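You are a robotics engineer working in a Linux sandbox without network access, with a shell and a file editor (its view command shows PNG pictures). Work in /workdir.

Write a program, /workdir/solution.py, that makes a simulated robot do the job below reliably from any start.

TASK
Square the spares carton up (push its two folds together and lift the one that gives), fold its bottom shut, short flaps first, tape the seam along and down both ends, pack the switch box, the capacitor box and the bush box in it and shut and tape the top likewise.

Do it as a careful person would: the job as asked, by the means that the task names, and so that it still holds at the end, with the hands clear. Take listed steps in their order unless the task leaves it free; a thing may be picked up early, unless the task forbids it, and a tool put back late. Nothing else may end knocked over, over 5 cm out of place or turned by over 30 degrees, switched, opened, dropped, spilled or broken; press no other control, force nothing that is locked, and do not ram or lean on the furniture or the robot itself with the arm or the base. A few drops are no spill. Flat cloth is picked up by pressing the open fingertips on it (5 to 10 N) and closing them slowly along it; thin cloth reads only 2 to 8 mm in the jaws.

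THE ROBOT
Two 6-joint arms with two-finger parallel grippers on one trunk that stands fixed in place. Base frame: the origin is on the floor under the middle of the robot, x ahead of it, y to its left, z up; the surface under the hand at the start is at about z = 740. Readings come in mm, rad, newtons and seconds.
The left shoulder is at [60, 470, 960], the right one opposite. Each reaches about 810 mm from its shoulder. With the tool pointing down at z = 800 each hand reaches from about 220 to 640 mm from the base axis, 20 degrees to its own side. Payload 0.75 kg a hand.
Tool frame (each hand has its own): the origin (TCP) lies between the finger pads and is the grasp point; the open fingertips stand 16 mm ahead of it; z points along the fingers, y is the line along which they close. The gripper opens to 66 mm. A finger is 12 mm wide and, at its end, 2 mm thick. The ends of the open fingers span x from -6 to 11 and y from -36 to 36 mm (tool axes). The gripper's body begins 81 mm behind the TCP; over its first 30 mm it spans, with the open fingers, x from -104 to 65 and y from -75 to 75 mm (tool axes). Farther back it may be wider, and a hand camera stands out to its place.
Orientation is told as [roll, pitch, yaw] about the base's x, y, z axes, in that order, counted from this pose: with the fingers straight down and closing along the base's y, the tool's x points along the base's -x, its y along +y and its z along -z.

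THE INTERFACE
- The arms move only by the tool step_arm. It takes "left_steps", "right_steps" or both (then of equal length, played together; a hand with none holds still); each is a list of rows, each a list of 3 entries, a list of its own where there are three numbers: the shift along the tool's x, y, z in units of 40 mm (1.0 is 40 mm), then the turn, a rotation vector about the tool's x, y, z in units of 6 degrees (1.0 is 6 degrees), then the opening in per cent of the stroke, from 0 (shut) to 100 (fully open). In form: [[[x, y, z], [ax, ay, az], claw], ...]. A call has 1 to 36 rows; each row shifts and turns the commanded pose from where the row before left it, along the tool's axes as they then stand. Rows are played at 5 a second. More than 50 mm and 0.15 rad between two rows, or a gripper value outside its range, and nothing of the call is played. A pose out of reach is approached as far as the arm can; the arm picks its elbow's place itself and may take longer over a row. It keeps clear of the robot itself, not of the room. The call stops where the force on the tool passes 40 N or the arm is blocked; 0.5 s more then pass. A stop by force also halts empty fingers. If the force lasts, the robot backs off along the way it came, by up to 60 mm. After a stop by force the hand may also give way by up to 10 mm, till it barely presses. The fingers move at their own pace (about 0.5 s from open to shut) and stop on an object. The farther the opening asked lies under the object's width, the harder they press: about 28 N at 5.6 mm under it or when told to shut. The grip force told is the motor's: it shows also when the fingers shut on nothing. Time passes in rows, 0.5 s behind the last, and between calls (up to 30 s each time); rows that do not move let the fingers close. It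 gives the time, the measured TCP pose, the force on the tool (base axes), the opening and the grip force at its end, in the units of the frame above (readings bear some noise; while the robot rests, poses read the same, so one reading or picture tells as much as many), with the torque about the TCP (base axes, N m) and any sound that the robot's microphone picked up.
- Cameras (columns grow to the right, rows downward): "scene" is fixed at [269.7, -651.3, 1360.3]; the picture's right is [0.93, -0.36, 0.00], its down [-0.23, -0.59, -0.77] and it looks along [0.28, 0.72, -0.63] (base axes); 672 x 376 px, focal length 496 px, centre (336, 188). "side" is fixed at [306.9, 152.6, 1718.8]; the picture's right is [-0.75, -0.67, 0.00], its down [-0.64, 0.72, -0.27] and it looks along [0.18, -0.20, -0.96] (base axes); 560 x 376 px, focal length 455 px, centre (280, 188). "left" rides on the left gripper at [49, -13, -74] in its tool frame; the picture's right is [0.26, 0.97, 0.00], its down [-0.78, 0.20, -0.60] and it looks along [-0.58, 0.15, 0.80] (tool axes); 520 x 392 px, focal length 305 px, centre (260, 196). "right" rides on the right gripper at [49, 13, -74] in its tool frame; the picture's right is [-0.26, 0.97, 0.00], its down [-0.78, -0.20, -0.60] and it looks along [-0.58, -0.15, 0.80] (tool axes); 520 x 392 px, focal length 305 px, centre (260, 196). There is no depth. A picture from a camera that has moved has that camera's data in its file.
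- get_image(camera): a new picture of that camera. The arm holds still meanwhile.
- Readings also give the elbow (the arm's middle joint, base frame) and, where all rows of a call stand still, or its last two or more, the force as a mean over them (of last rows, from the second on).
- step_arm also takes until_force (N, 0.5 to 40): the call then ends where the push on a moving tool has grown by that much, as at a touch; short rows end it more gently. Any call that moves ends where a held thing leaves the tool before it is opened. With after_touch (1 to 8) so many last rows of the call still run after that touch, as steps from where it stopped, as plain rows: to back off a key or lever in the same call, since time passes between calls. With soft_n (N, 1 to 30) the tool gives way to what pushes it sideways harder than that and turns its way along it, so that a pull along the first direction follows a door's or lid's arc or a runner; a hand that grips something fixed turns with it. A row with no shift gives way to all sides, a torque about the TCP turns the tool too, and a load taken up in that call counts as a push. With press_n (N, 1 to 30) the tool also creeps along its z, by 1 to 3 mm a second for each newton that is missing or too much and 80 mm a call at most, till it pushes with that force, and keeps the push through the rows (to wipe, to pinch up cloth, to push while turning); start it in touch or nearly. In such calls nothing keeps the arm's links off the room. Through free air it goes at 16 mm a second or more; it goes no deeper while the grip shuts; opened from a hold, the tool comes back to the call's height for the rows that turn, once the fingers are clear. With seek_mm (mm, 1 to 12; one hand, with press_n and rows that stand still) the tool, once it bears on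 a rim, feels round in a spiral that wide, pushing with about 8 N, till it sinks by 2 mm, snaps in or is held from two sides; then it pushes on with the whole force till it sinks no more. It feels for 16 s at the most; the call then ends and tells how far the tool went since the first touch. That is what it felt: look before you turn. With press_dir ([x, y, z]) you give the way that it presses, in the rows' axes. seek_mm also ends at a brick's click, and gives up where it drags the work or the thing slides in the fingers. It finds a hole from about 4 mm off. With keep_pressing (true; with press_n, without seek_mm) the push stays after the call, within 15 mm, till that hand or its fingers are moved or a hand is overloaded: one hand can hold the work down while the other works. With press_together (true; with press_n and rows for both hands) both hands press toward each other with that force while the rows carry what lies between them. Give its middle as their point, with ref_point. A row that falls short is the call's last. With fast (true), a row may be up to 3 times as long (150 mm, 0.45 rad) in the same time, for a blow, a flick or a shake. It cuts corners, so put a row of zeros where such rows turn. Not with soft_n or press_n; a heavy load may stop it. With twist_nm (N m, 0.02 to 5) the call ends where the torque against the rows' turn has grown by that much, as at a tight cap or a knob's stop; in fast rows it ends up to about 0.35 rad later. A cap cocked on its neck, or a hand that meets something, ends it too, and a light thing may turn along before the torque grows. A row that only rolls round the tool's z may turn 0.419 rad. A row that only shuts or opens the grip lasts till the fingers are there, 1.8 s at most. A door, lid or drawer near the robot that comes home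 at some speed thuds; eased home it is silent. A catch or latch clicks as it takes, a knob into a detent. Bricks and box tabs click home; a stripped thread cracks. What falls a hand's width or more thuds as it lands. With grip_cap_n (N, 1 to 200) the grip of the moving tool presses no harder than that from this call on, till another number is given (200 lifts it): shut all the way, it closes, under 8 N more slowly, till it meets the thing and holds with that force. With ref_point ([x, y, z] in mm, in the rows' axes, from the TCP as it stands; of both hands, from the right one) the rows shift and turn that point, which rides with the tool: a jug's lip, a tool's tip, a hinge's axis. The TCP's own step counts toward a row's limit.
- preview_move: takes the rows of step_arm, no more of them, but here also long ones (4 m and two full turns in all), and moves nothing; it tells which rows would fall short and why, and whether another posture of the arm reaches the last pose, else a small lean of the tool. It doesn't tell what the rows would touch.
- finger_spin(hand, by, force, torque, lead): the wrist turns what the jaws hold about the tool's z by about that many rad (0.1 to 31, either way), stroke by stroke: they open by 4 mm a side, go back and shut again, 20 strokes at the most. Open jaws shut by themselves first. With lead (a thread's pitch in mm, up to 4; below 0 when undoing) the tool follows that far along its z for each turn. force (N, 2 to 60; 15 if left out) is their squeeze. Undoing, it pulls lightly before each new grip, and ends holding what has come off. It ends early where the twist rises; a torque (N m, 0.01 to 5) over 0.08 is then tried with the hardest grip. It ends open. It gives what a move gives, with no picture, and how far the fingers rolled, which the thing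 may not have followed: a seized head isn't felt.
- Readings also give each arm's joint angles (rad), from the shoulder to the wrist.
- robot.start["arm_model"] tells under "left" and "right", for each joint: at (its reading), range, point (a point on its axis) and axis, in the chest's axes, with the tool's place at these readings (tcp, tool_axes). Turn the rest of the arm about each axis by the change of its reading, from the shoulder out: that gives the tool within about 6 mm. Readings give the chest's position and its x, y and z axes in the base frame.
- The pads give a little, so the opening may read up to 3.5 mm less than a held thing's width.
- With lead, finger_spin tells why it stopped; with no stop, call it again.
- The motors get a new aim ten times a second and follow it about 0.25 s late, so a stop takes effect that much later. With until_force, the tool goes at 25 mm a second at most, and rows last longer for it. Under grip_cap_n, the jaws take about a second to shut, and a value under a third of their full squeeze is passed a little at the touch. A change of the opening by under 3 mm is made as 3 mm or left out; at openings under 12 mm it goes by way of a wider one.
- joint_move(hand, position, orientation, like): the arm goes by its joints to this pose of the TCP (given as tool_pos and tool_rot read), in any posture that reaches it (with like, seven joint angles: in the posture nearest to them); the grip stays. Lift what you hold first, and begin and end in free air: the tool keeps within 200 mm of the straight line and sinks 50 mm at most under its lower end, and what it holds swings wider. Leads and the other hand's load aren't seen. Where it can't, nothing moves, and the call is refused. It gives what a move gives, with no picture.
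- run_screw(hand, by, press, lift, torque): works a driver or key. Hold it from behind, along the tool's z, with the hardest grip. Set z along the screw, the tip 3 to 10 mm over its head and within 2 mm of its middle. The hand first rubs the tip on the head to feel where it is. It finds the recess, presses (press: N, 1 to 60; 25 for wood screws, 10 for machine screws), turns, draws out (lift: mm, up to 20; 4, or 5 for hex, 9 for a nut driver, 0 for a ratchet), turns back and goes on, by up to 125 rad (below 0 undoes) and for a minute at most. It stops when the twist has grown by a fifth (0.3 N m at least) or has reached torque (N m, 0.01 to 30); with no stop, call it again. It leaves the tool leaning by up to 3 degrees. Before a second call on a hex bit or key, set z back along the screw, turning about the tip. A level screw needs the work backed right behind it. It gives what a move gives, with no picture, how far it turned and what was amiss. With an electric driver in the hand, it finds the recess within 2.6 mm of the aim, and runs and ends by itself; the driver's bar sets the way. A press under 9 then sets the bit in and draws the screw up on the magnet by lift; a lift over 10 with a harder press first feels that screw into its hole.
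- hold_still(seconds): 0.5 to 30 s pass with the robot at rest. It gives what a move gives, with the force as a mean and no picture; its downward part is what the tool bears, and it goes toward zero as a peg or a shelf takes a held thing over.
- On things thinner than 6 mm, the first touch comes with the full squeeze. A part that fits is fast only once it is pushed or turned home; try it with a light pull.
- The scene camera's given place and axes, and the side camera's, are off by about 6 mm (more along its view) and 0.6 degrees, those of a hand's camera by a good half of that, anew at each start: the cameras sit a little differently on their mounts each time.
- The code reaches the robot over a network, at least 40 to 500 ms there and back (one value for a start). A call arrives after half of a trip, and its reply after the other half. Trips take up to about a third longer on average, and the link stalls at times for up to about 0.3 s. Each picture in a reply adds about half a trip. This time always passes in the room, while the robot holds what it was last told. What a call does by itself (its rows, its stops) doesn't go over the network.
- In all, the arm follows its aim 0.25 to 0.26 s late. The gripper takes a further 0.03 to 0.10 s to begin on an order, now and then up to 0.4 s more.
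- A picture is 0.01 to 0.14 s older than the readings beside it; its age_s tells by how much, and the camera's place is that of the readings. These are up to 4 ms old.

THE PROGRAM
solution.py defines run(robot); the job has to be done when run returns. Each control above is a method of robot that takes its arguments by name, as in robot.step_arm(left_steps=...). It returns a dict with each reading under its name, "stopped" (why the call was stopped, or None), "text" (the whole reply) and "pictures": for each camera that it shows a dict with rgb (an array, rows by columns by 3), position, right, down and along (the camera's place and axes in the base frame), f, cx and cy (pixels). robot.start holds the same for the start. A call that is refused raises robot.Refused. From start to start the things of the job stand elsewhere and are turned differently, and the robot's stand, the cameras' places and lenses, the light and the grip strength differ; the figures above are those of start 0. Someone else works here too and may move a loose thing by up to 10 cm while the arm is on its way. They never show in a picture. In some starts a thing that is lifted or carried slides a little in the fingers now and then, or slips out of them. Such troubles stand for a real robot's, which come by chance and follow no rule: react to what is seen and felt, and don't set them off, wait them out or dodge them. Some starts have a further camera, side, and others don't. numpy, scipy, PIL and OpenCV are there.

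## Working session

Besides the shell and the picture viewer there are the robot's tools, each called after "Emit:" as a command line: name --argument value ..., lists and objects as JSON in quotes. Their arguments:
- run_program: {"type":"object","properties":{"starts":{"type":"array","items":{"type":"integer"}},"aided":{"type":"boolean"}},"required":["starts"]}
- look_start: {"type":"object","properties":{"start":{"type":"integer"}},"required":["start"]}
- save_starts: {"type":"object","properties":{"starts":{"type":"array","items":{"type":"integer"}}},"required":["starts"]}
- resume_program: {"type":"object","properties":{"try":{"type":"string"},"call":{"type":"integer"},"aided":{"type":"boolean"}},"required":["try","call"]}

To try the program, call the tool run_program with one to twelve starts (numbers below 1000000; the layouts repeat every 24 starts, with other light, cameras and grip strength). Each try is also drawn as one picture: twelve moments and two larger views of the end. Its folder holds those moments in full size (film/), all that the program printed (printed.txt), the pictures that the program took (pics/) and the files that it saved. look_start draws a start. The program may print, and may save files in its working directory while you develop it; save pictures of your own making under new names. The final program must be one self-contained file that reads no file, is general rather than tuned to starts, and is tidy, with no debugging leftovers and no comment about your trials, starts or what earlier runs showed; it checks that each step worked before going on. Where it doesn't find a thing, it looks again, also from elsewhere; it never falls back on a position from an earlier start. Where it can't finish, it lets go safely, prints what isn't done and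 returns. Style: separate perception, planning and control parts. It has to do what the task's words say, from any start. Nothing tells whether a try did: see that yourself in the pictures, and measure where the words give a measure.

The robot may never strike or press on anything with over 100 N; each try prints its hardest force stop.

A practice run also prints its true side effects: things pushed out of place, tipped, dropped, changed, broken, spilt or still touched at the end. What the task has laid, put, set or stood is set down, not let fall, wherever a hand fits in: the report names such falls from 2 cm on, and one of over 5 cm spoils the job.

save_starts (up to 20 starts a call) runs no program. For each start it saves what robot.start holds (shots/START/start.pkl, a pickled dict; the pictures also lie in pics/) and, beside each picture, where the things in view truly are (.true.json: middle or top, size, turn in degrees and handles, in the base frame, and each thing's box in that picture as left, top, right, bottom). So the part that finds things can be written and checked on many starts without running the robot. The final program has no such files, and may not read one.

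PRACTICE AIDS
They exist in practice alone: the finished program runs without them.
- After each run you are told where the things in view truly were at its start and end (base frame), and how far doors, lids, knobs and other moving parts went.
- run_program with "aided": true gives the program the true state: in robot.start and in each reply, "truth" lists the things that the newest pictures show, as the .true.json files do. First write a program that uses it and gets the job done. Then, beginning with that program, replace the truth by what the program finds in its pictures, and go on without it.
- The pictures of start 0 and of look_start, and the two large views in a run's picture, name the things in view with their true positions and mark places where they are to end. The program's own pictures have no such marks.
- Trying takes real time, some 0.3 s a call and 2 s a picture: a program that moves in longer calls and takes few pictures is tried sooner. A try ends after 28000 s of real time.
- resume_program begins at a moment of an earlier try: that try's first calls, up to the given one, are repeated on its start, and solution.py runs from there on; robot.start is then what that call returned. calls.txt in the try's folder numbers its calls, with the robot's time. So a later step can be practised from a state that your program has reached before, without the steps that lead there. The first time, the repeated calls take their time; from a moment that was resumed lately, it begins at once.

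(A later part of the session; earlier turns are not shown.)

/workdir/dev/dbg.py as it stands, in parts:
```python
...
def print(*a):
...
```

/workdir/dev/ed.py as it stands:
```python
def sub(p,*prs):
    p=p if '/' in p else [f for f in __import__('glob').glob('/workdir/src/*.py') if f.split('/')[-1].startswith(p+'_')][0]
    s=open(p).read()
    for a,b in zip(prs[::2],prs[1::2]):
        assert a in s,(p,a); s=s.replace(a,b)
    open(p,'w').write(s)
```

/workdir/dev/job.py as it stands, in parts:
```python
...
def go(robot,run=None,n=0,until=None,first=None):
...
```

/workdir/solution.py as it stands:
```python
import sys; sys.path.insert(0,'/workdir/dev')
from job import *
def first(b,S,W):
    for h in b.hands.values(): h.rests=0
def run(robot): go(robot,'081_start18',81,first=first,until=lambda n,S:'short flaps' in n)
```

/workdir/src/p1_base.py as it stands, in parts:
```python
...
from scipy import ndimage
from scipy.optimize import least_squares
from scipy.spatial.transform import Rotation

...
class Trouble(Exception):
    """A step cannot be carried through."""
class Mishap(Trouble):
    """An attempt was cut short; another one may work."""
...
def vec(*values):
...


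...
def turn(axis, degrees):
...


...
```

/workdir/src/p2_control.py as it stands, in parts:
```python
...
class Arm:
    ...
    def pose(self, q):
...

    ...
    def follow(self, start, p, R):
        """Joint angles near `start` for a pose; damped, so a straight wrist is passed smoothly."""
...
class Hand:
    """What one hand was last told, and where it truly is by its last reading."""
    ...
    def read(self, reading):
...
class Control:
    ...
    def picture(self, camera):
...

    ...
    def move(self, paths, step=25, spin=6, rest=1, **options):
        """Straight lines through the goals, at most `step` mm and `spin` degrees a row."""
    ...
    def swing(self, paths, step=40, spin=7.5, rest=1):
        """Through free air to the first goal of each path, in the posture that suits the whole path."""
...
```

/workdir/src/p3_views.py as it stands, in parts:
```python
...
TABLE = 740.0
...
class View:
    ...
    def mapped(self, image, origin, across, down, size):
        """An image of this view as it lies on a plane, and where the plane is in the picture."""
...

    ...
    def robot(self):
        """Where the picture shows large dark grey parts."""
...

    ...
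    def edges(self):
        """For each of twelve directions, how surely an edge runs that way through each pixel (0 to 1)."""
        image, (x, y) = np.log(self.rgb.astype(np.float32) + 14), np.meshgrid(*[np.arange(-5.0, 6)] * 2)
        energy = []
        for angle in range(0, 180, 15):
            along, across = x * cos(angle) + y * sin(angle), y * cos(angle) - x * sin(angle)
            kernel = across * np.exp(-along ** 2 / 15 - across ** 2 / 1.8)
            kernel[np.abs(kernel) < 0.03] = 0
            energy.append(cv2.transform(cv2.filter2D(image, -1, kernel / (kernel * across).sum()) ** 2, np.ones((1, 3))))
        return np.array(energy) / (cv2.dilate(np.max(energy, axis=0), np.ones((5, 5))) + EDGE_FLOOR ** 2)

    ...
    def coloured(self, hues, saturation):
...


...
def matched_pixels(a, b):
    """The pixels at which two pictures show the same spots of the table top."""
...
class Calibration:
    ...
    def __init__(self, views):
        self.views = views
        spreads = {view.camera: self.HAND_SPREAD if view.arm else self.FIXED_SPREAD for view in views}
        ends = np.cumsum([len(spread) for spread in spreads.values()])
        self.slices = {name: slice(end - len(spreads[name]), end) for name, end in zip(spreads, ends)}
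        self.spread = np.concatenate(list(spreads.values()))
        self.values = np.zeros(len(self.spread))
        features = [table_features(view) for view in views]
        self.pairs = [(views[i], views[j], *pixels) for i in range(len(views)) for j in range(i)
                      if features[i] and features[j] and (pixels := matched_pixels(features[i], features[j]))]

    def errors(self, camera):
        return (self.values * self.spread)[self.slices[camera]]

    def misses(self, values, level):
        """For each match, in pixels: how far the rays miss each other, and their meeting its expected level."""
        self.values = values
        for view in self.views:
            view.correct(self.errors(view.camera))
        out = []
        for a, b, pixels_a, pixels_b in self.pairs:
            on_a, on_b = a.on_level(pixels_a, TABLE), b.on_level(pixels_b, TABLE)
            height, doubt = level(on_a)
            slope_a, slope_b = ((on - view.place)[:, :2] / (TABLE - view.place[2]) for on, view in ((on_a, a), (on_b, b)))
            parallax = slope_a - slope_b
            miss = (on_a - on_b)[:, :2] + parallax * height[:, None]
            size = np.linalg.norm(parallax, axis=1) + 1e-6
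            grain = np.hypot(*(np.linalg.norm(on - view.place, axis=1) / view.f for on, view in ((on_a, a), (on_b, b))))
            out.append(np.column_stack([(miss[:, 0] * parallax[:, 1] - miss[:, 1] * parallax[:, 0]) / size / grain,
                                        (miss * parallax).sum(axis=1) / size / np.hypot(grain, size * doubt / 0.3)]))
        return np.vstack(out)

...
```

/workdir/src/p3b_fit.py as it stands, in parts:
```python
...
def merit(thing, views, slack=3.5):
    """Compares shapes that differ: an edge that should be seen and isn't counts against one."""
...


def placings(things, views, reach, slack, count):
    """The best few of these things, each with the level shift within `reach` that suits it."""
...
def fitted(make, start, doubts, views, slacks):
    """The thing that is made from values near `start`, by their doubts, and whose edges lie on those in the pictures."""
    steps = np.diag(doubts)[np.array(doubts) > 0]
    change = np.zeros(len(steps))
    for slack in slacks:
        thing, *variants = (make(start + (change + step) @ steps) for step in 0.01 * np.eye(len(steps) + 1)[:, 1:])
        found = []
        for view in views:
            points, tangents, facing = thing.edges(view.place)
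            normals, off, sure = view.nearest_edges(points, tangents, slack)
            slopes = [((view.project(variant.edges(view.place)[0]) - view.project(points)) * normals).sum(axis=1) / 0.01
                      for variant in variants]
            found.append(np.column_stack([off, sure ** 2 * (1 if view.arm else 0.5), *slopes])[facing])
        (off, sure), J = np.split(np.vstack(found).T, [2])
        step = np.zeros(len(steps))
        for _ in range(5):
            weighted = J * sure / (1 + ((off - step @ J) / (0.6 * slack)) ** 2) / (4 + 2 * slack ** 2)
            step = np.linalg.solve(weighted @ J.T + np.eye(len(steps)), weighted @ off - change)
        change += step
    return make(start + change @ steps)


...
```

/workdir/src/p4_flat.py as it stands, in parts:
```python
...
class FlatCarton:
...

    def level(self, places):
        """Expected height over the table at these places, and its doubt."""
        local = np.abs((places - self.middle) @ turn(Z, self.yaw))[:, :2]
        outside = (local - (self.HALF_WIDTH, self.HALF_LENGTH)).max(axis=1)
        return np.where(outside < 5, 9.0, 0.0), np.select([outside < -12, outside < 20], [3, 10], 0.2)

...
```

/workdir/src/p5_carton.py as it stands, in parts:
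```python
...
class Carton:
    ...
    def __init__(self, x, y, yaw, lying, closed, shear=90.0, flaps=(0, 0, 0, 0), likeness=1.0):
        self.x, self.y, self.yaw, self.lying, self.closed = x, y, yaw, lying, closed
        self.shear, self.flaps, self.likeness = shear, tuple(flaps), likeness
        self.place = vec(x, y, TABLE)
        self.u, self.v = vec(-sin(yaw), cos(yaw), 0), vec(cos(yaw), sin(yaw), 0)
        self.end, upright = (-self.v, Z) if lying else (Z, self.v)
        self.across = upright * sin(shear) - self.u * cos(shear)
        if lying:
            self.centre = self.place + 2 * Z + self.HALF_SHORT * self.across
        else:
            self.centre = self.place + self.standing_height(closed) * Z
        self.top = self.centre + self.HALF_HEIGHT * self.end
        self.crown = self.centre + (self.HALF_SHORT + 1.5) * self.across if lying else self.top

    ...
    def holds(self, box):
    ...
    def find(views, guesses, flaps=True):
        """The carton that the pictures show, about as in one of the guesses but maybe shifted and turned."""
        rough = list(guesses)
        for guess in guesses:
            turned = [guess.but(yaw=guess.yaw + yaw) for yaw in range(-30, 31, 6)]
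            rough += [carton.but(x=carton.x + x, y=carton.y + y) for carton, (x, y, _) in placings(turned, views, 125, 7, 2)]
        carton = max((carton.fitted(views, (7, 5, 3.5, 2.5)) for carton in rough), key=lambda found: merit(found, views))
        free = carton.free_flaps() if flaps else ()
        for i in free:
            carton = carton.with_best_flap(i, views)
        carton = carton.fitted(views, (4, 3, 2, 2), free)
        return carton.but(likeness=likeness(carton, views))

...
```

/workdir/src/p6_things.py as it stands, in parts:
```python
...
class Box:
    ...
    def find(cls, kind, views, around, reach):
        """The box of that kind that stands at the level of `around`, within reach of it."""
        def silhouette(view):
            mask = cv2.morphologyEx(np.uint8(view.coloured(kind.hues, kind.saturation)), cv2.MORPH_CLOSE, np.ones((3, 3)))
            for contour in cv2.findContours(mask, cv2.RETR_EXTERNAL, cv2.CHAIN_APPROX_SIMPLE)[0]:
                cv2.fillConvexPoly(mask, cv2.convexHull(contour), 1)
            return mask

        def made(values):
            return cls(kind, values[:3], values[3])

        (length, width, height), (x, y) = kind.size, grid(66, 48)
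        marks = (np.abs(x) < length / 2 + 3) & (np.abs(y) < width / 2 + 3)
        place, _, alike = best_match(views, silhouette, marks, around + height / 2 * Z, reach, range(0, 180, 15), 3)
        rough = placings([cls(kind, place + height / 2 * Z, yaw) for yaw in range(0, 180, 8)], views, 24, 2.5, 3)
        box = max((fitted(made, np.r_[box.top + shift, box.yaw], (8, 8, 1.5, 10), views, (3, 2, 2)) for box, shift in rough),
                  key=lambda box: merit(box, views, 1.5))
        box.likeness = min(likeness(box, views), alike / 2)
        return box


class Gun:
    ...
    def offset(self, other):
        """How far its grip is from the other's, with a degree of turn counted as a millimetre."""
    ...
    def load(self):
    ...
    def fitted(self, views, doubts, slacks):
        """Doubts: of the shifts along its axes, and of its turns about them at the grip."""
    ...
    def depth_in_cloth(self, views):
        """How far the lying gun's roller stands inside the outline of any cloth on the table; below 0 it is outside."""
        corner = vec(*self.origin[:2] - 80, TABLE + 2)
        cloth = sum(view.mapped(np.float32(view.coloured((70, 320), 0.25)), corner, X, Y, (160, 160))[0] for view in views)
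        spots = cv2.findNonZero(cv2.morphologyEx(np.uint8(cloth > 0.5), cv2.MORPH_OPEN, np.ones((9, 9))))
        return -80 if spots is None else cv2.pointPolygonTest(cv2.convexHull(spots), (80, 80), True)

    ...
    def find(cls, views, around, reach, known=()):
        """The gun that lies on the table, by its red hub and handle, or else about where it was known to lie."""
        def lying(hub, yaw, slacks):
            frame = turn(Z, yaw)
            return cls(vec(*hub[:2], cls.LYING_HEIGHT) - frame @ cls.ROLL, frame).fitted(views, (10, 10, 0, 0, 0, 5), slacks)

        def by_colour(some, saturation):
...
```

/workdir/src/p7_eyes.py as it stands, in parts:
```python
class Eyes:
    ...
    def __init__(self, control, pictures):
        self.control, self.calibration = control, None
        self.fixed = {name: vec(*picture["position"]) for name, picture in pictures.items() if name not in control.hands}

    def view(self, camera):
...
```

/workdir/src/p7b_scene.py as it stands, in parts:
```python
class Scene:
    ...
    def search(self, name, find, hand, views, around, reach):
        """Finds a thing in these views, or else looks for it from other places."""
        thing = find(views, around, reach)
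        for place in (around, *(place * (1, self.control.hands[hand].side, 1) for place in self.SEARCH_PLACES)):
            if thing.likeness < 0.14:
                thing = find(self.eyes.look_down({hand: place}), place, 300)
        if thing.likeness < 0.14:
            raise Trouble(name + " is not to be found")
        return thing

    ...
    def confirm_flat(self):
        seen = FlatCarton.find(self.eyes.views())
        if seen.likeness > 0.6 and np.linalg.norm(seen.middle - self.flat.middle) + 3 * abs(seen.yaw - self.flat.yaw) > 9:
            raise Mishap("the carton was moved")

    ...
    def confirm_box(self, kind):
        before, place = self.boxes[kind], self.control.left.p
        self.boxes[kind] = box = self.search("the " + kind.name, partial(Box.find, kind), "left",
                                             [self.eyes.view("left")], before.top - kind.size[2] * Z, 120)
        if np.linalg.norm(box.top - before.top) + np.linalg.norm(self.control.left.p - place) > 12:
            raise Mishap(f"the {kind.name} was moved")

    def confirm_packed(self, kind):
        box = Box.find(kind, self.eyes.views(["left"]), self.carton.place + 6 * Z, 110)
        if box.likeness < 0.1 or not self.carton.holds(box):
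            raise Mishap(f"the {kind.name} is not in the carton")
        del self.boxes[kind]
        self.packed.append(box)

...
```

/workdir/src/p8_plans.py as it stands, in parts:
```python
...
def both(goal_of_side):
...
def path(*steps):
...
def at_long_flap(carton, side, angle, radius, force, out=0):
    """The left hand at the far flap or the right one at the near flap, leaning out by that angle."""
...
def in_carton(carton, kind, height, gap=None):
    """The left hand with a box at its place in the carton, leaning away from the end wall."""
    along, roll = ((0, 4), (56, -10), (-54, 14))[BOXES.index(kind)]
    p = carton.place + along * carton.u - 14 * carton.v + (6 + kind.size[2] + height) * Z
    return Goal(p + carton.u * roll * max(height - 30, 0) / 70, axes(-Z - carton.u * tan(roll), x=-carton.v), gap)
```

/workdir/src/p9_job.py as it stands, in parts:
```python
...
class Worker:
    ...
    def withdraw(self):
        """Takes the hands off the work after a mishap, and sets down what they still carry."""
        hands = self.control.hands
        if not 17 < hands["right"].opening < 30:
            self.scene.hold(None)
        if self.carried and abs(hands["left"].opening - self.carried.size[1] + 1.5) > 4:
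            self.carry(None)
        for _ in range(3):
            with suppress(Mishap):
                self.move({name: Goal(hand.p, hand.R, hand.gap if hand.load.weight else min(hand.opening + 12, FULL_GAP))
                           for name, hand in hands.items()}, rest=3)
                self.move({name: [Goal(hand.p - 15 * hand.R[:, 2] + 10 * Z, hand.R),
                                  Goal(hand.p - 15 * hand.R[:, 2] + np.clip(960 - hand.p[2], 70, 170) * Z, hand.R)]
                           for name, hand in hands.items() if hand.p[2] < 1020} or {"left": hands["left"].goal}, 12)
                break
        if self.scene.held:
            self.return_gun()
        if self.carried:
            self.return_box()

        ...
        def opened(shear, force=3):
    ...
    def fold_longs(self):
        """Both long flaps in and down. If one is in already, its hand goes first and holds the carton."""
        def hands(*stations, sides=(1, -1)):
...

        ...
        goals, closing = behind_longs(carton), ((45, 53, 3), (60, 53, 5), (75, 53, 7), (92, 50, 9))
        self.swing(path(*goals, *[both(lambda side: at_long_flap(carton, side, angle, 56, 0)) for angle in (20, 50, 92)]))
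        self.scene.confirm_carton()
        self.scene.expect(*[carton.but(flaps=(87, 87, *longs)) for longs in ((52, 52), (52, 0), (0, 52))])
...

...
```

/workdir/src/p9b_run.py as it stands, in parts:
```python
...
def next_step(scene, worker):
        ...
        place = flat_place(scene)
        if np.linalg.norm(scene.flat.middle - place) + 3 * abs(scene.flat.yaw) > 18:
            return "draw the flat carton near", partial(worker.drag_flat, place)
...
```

```bash
cd /workdir
cat > tools/build.py <<'EOF'
import glob,ast,re,sys,collections
parts=[open(f).read().strip('\n') for f in sorted(glob.glob('/workdir/src/p*.py'))]
s='\n\n\n'.join(parts)+'\n'; open('/workdir/final.py','w').write(s); ast.parse(s)
for i,l in enumerate(s.split('\n'),1):
    if len(l)>120: print('LONG',i,len(l),l.strip()[:70])
c=collections.Counter(re.findall(r'[A-Za-z_]\w*',s))
t=ast.parse(s); names=set()
for n in ast.walk(t):
    if isinstance(n,(ast.FunctionDef,ast.ClassDef)): names.add(n.name)
    elif isinstance(n,ast.Name) and isinstance(n.ctx,ast.Store): names.add(n.id)
    elif isinstance(n,ast.Attribute) and isinstance(n.ctx,ast.Store): names.add(n.attr)
    elif isinstance(n,ast.alias): names.add(n.asname or n.name)
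    elif isinstance(n,ast.arg): names.add(n.arg)
print('once:',[n for n in names if c[n]<2]); print(len(s.split('\n')),'lines')
EOF
python3 tools/build.py; grep -n "cameras\b" src/*.py | grep -v '"""\|#'
```

```text
LONG 538 121 energy.append(cv2.transform(cv2.filter2D(image, -1, kernel / (kernel *
LONG 641 122 slope_a, slope_b = ((on - view.place)[:, :2] / (TABLE - view.place[2])
LONG 731 121 """The thing that is made from values near `start`, by their doubts, a
LONG 923 125 rough += [carton.but(x=carton.x + x, y=carton.y + y) for carton, (x, y
LONG 924 121 carton = max((carton.fitted(views, (7, 5, 3.5, 2.5)) for carton in rou
LONG 984 122 mask = cv2.morphologyEx(np.uint8(view.coloured(kind.hues, kind.saturat
LONG 996 125 box = max((fitted(made, np.r_[box.top + shift, box.yaw], (8, 8, 1.5, 1
LONG 1088 123 cloth = sum(view.mapped(np.float32(view.coloured((70, 320), 0.25)), co
LONG 1097 125 return cls(vec(*hub[:2], cls.LYING_HEIGHT) - frame @ cls.ROLL, frame).
LONG 1125 121 self.fixed = {name: vec(*picture["position"]) for name, picture in pic
LONG 1277 122 if seen.likeness > 0.6 and np.linalg.norm(seen.middle - self.flat.midd
LONG 1568 121 self.move({name: Goal(hand.p, hand.R, hand.gap if hand.load.weight els
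LONG 1760 122 self.swing(path(*goals, *[both(lambda side: at_long_flap(carton, side,
once: ['least_squares']
2045 lines
src/p2_control.py:271:        self.cameras = list(robot.start["pictures"])
```

```bash
cd /workdir/dev; cat > /tmp/e6.py <<'EOF'
from ed import sub
S='/workdir/src/'
def head(f,*lines):
    bar='# '+'-'*75+'\n'; s=open(S+f).read(); open(S+f,'w').write(bar+''.join('# '+l+'\n' for l in lines)+bar+'\n'+s)
s=open(S+'p1_base.py').read()
open(S+'p1_base.py','w').write('''"""Squares a flat carton, shuts and tapes its bottom, packs three boxes into it, and shuts and tapes its top.

Perception calibrates the arms and cameras on the table top and lays models of the things over the pictures.
Planning turns what is seen into goals for the hands. Control plays those goals on the soft arms.
The job itself is a loop: look, choose the step that the carton's state calls for, do it, and look again.
"""

'''+s.replace('from scipy.optimize import least_squares\n',''))
head('p4_flat.py','Perception: the carton, flat and opened.')
head('p6_things.py','Perception: the boxes and the tape gun.')
head('p7_eyes.py','Perception: where to look from, and what is known of the scene.')
sub('p2','        self.cameras = list(robot.start["pictures"])\n','')
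sub(S+'p3_views.py','''            energy.append(cv2.transform(cv2.filter2D(image, -1, kernel / (kernel * across).sum()) ** 2, np.ones((1, 3))))
''','''            slope = cv2.filter2D(image, -1, kernel / (kernel * across).sum())
            energy.append(cv2.transform(slope ** 2, np.ones((1, 3))))
''','''            slope_a, slope_b = ((on - view.place)[:, :2] / (TABLE - view.place[2]) for on, view in ((on_a, a), (on_b, b)))
''','''            sights = (on_a - a.place, a), (on_b - b.place, b)
            slope_a, slope_b = (sight[:, :2] / sight[:, 2:] for sight, _ in sights)
''','''np.hypot(*(np.linalg.norm(on - view.place, axis=1) / view.f for on, view in ((on_a, a), (on_b, b))))''',
'''np.hypot(*(np.linalg.norm(sight, axis=1) / view.f for sight, view in sights))''',
'''(pixels := matched_pixels(features[i], features[j]))]
''','''(pixels := matched_pixels(features[i], features[j]))]
        if not self.pairs:
            raise Trouble("the pictures have nothing in common")
''')
sub(S+'p3b_fit.py','''"""The thing that is made from values near `start`, by their doubts, and whose edges lie on those in the pictures."""''',
'''"""The thing, made from values near `start` by their doubts, whose edges lie on those in the pictures."""''')
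sub('p5','''            rough += [carton.but(x=carton.x + x, y=carton.y + y) for carton, (x, y, _) in placings(turned, views, 125, 7, 2)]
        carton = max((carton.fitted(views, (7, 5, 3.5, 2.5)) for carton in rough), key=lambda found: merit(found, views))
''','''            rough += [carton.but(x=carton.x + x, y=carton.y + y)
                      for carton, (x, y, _) in placings(turned, views, 125, 7, 2)]
        cartons = [carton.fitted(views, (7, 5, 3.5, 2.5)) for carton in rough]
        carton = max(cartons, key=lambda found: merit(found, views))
''')
sub('p6','''            mask = cv2.morphologyEx(np.uint8(view.coloured(kind.hues, kind.saturation)), cv2.MORPH_CLOSE, np.ones((3, 3)))
''','''            mask = np.uint8(view.coloured(kind.hues, kind.saturation))
            mask = cv2.morphologyEx(mask, cv2.MORPH_CLOSE, np.ones((3, 3)))
''','''        box = max((fitted(made, np.r_[box.top + shift, box.yaw], (8, 8, 1.5, 10), views, (3, 2, 2)) for box, shift in rough),
                  key=lambda box: merit(box, views, 1.5))
''','''        boxes = [fitted(made, np.r_[box.top + shift, box.yaw], (8, 8, 1.5, 10), views, (3, 2, 2))
                 for box, shift in rough]
        box = max(boxes, key=lambda found: merit(found, views, 1.5))
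''','''        cloth = sum(view.mapped(np.float32(view.coloured((70, 320), 0.25)), corner, X, Y, (160, 160))[0] for view in views)
''','''        cloth = sum(view.mapped(np.float32(view.coloured((70, 320), 0.25)), corner, X, Y, (160, 160))[0]
                    for view in views)
''','''            frame = turn(Z, yaw)
            return cls(vec(*hub[:2], cls.LYING_HEIGHT) - frame @ cls.ROLL, frame).fitted(views, (10, 10, 0, 0, 0, 5), slacks)
''','''            origin = vec(*hub[:2], cls.LYING_HEIGHT) - turn(Z, yaw) @ cls.ROLL
            return cls(origin, turn(Z, yaw)).fitted(views, (10, 10, 0, 0, 0, 5), slacks)
''')
sub(S+'p7_eyes.py','''        self.fixed = {name: vec(*picture["position"]) for name, picture in pictures.items() if name not in control.hands}
''','''        self.fixed = {name: vec(*pictures[name]["position"]) for name in pictures if name not in control.hands}
''')
sub(S+'p4_flat.py','''    def level(self, places):''','''    def offset(self, middle, yaw):
        """How far its folds are at most from where they would be in that pose."""
        return np.linalg.norm(self.middle - middle) + 3 * abs(self.yaw - yaw)

    def level(self, places):''')
sub(S+'p7b_scene.py','''np.linalg.norm(seen.middle - self.flat.middle) + 3 * abs(seen.yaw - self.flat.yaw) > 9''','''seen.offset(self.flat.middle, self.flat.yaw) > 9''',
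'''        thing = find(views, around, reach)
        for place in (around, *(place * (1, self.control.hands[hand].side, 1) for place in self.SEARCH_PLACES)):
''','''        thing, side = find(views, around, reach), self.control.hands[hand].side
        inside = [self.carton.floor] if self.carton else []
        for place in (around, *inside, *(place * (1, side, 1) for place in self.SEARCH_PLACES)):
''','''        if np.linalg.norm(box.top - before.top) + np''','''        if self.carton.holds(box):
            self.packed.append(self.boxes.pop(kind))
            raise Mishap(f"the {kind.name} is in the carton already")
        if np.linalg.norm(box.top - before.top) + np''','''self.carton.place + 6 * Z, 110)''','''self.carton.floor, 110)''')
sub('p5','''        self.place = vec(x, y, TABLE)
''','''        self.place, self.floor = vec(x, y, TABLE), vec(x, y, TABLE + 6)
''')
sub('p8','''    p = carton.place + along * carton.u - 14 * carton.v + (6 + kind.size[2] + height) * Z''','''    p = carton.floor + along * carton.u - 14 * carton.v + (kind.size[2] + height) * Z''')
sub(S+'p9b_run.py','''np.linalg.norm(scene.flat.middle - place) + 3 * abs(scene.flat.yaw) > 18''','''scene.flat.offset(place, 0) > 18''')
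sub('p9','''        hands = self.control.hands
        if not 17''','''        def eased(hand):
            return Goal(hand.p, hand.R, hand.gap if hand.load.weight else min(hand.opening + 12, FULL_GAP))

        def retreat(hand):
            heights = (10, np.clip(960 - hand.p[2], 70, 170)) if hand.p[2] < 1020 else (5,)
            return [Goal(hand.p - 15 * hand.R[:, 2] + height * Z, hand.R) for height in heights]

        hands = self.control.hands
        if not 17''','''                self.move({name: Goal(hand.p, hand.R, hand.gap if hand.load.weight else min(hand.opening + 12, FULL_GAP))
                           for name, hand in hands.items()}, rest=3)
                self.move({name: [Goal(hand.p - 15 * hand.R[:, 2] + 10 * Z, hand.R),
                                  Goal(hand.p - 15 * hand.R[:, 2] + np.clip(960 - hand.p[2], 70, 170) * Z, hand.R)]
                           for name, hand in hands.items() if hand.p[2] < 1020} or {"left": hands["left"].goal}, 12)
''','''                self.move({name: eased(hand) for name, hand in hands.items()}, rest=3)
                self.move({name: retreat(hand) for name, hand in hands.items()}, 12)
''','''        self.swing(path(*goals, *[both(lambda side: at_long_flap(carton, side, angle, 56, 0)) for angle in (20, 50, 92)]))
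''','''        arc = [both(lambda side: at_long_flap(carton, side, angle, 56, 0)) for angle in (20, 50, 92)]
        self.swing(path(*goals, *arc))
''')
EOF
PYTHONPATH=. python3 /tmp/e6.py; cd ..; python3 tools/build.py; cat > solution.py <<'EOF'
import sys; sys.path.insert(0,'/workdir/dev')
from job import *
def run(robot): go(robot)
EOF
X='table:[89]$\|flap[23]$\|gun.table\|r.gun.wall\|r.gun.flap\|^STEP' N=22 timeout 500 tools/d.sh 18 0
```

```text
once: []
2084 lines
FAILED Traceback (most recent call last):
  File "/workdir/dev/job.py", line 89, in go
  File "/workdir/dev/job.py", line 22, in survey
  File "/workdir/dev/dbg.py", line 113, in true_flat
KeyError: 'spares carton'
took 38
```

```bash
cd /workdir; cat solution.py; ls tools dev src; cat tools/d.sh
```

```text
import sys; sys.path.insert(0,'/workdir/dev')
from job import *
def run(robot): go(robot)
dev:
__pycache__
aid.py
ba.py
ba2.py
ba3.py
caltest.py
clear.py
dbg.py
design.py
ed.py
exp.py
flaps.py
geo.py
job.py
kin.py
layouts.py
lib.py
lib2.py
pv.py
scan.py
shape.py
snag.py
tails.py
tape.py
tcarton.py
tr.py
tthings.py
vc.py
vs.py
vt.py

src:
p1_base.py
p2_control.py
p3_views.py
p3b_fit.py
p4_flat.py
p5_carton.py
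p6_things.py
p7_eyes.py
p7b_scene.py
p8_plans.py
p9_job.py
p9b_run.py

tools:
build.py
c.sh
crop.py
d.sh
dry.py
fitf.py
fitk.py
last.sh
lg.sh
log.sh
montage.py
rect.py
show.sh
#!/bin/bash
timeout 400 python3 /workdir/tools/dry.py $1 $2 2>&1 | sed 's/#[0-9]* //g' | grep . | grep -v "${X:-table:[89]$}" | tail -${N:-14} | cut -c1-200
```

```bash
cd /workdir; X='table:[89]$\|flap[23]$\|gun.table\|r.gun.wall\|r.gun.flap\|^STEP' N=22 timeout 500 tools/d.sh 6 0; python3 tools/build.py; wc -l final.py
```

```text
Q 32 l.cam|box:10
Q 33 l.cam|box:9
Q 34 l.cam|box:8
Q 35 l.cam|box:8
Q 36 l.cam|box:10
Q 109 l.finger|flap2:-1 l.finger|flap3:-1
Q 203 l.cam|flap3:8 l.d405|flap2:9
Q 204 l.cam|flap3:8 l.d405|flap2:9
Q 216 l.cam|flap3:2 l.d405|flap2:4 l.cam|wall3:7
Q 217 l.cam|flap3:2 l.d405|flap2:4 l.cam|wall3:7
Q 229 l.d405|flap2:-1 l.cam|flap3:2 l.cam|wall3:6
Q 230 l.d405|flap2:-1 l.cam|flap3:2 l.cam|wall3:6
Q 276 l.finger|flap2:-1 l.finger|flap3:-1
Q 288 l.rail|r.gun:25
took 736
once: []
2084 lines
2083 final.py
```

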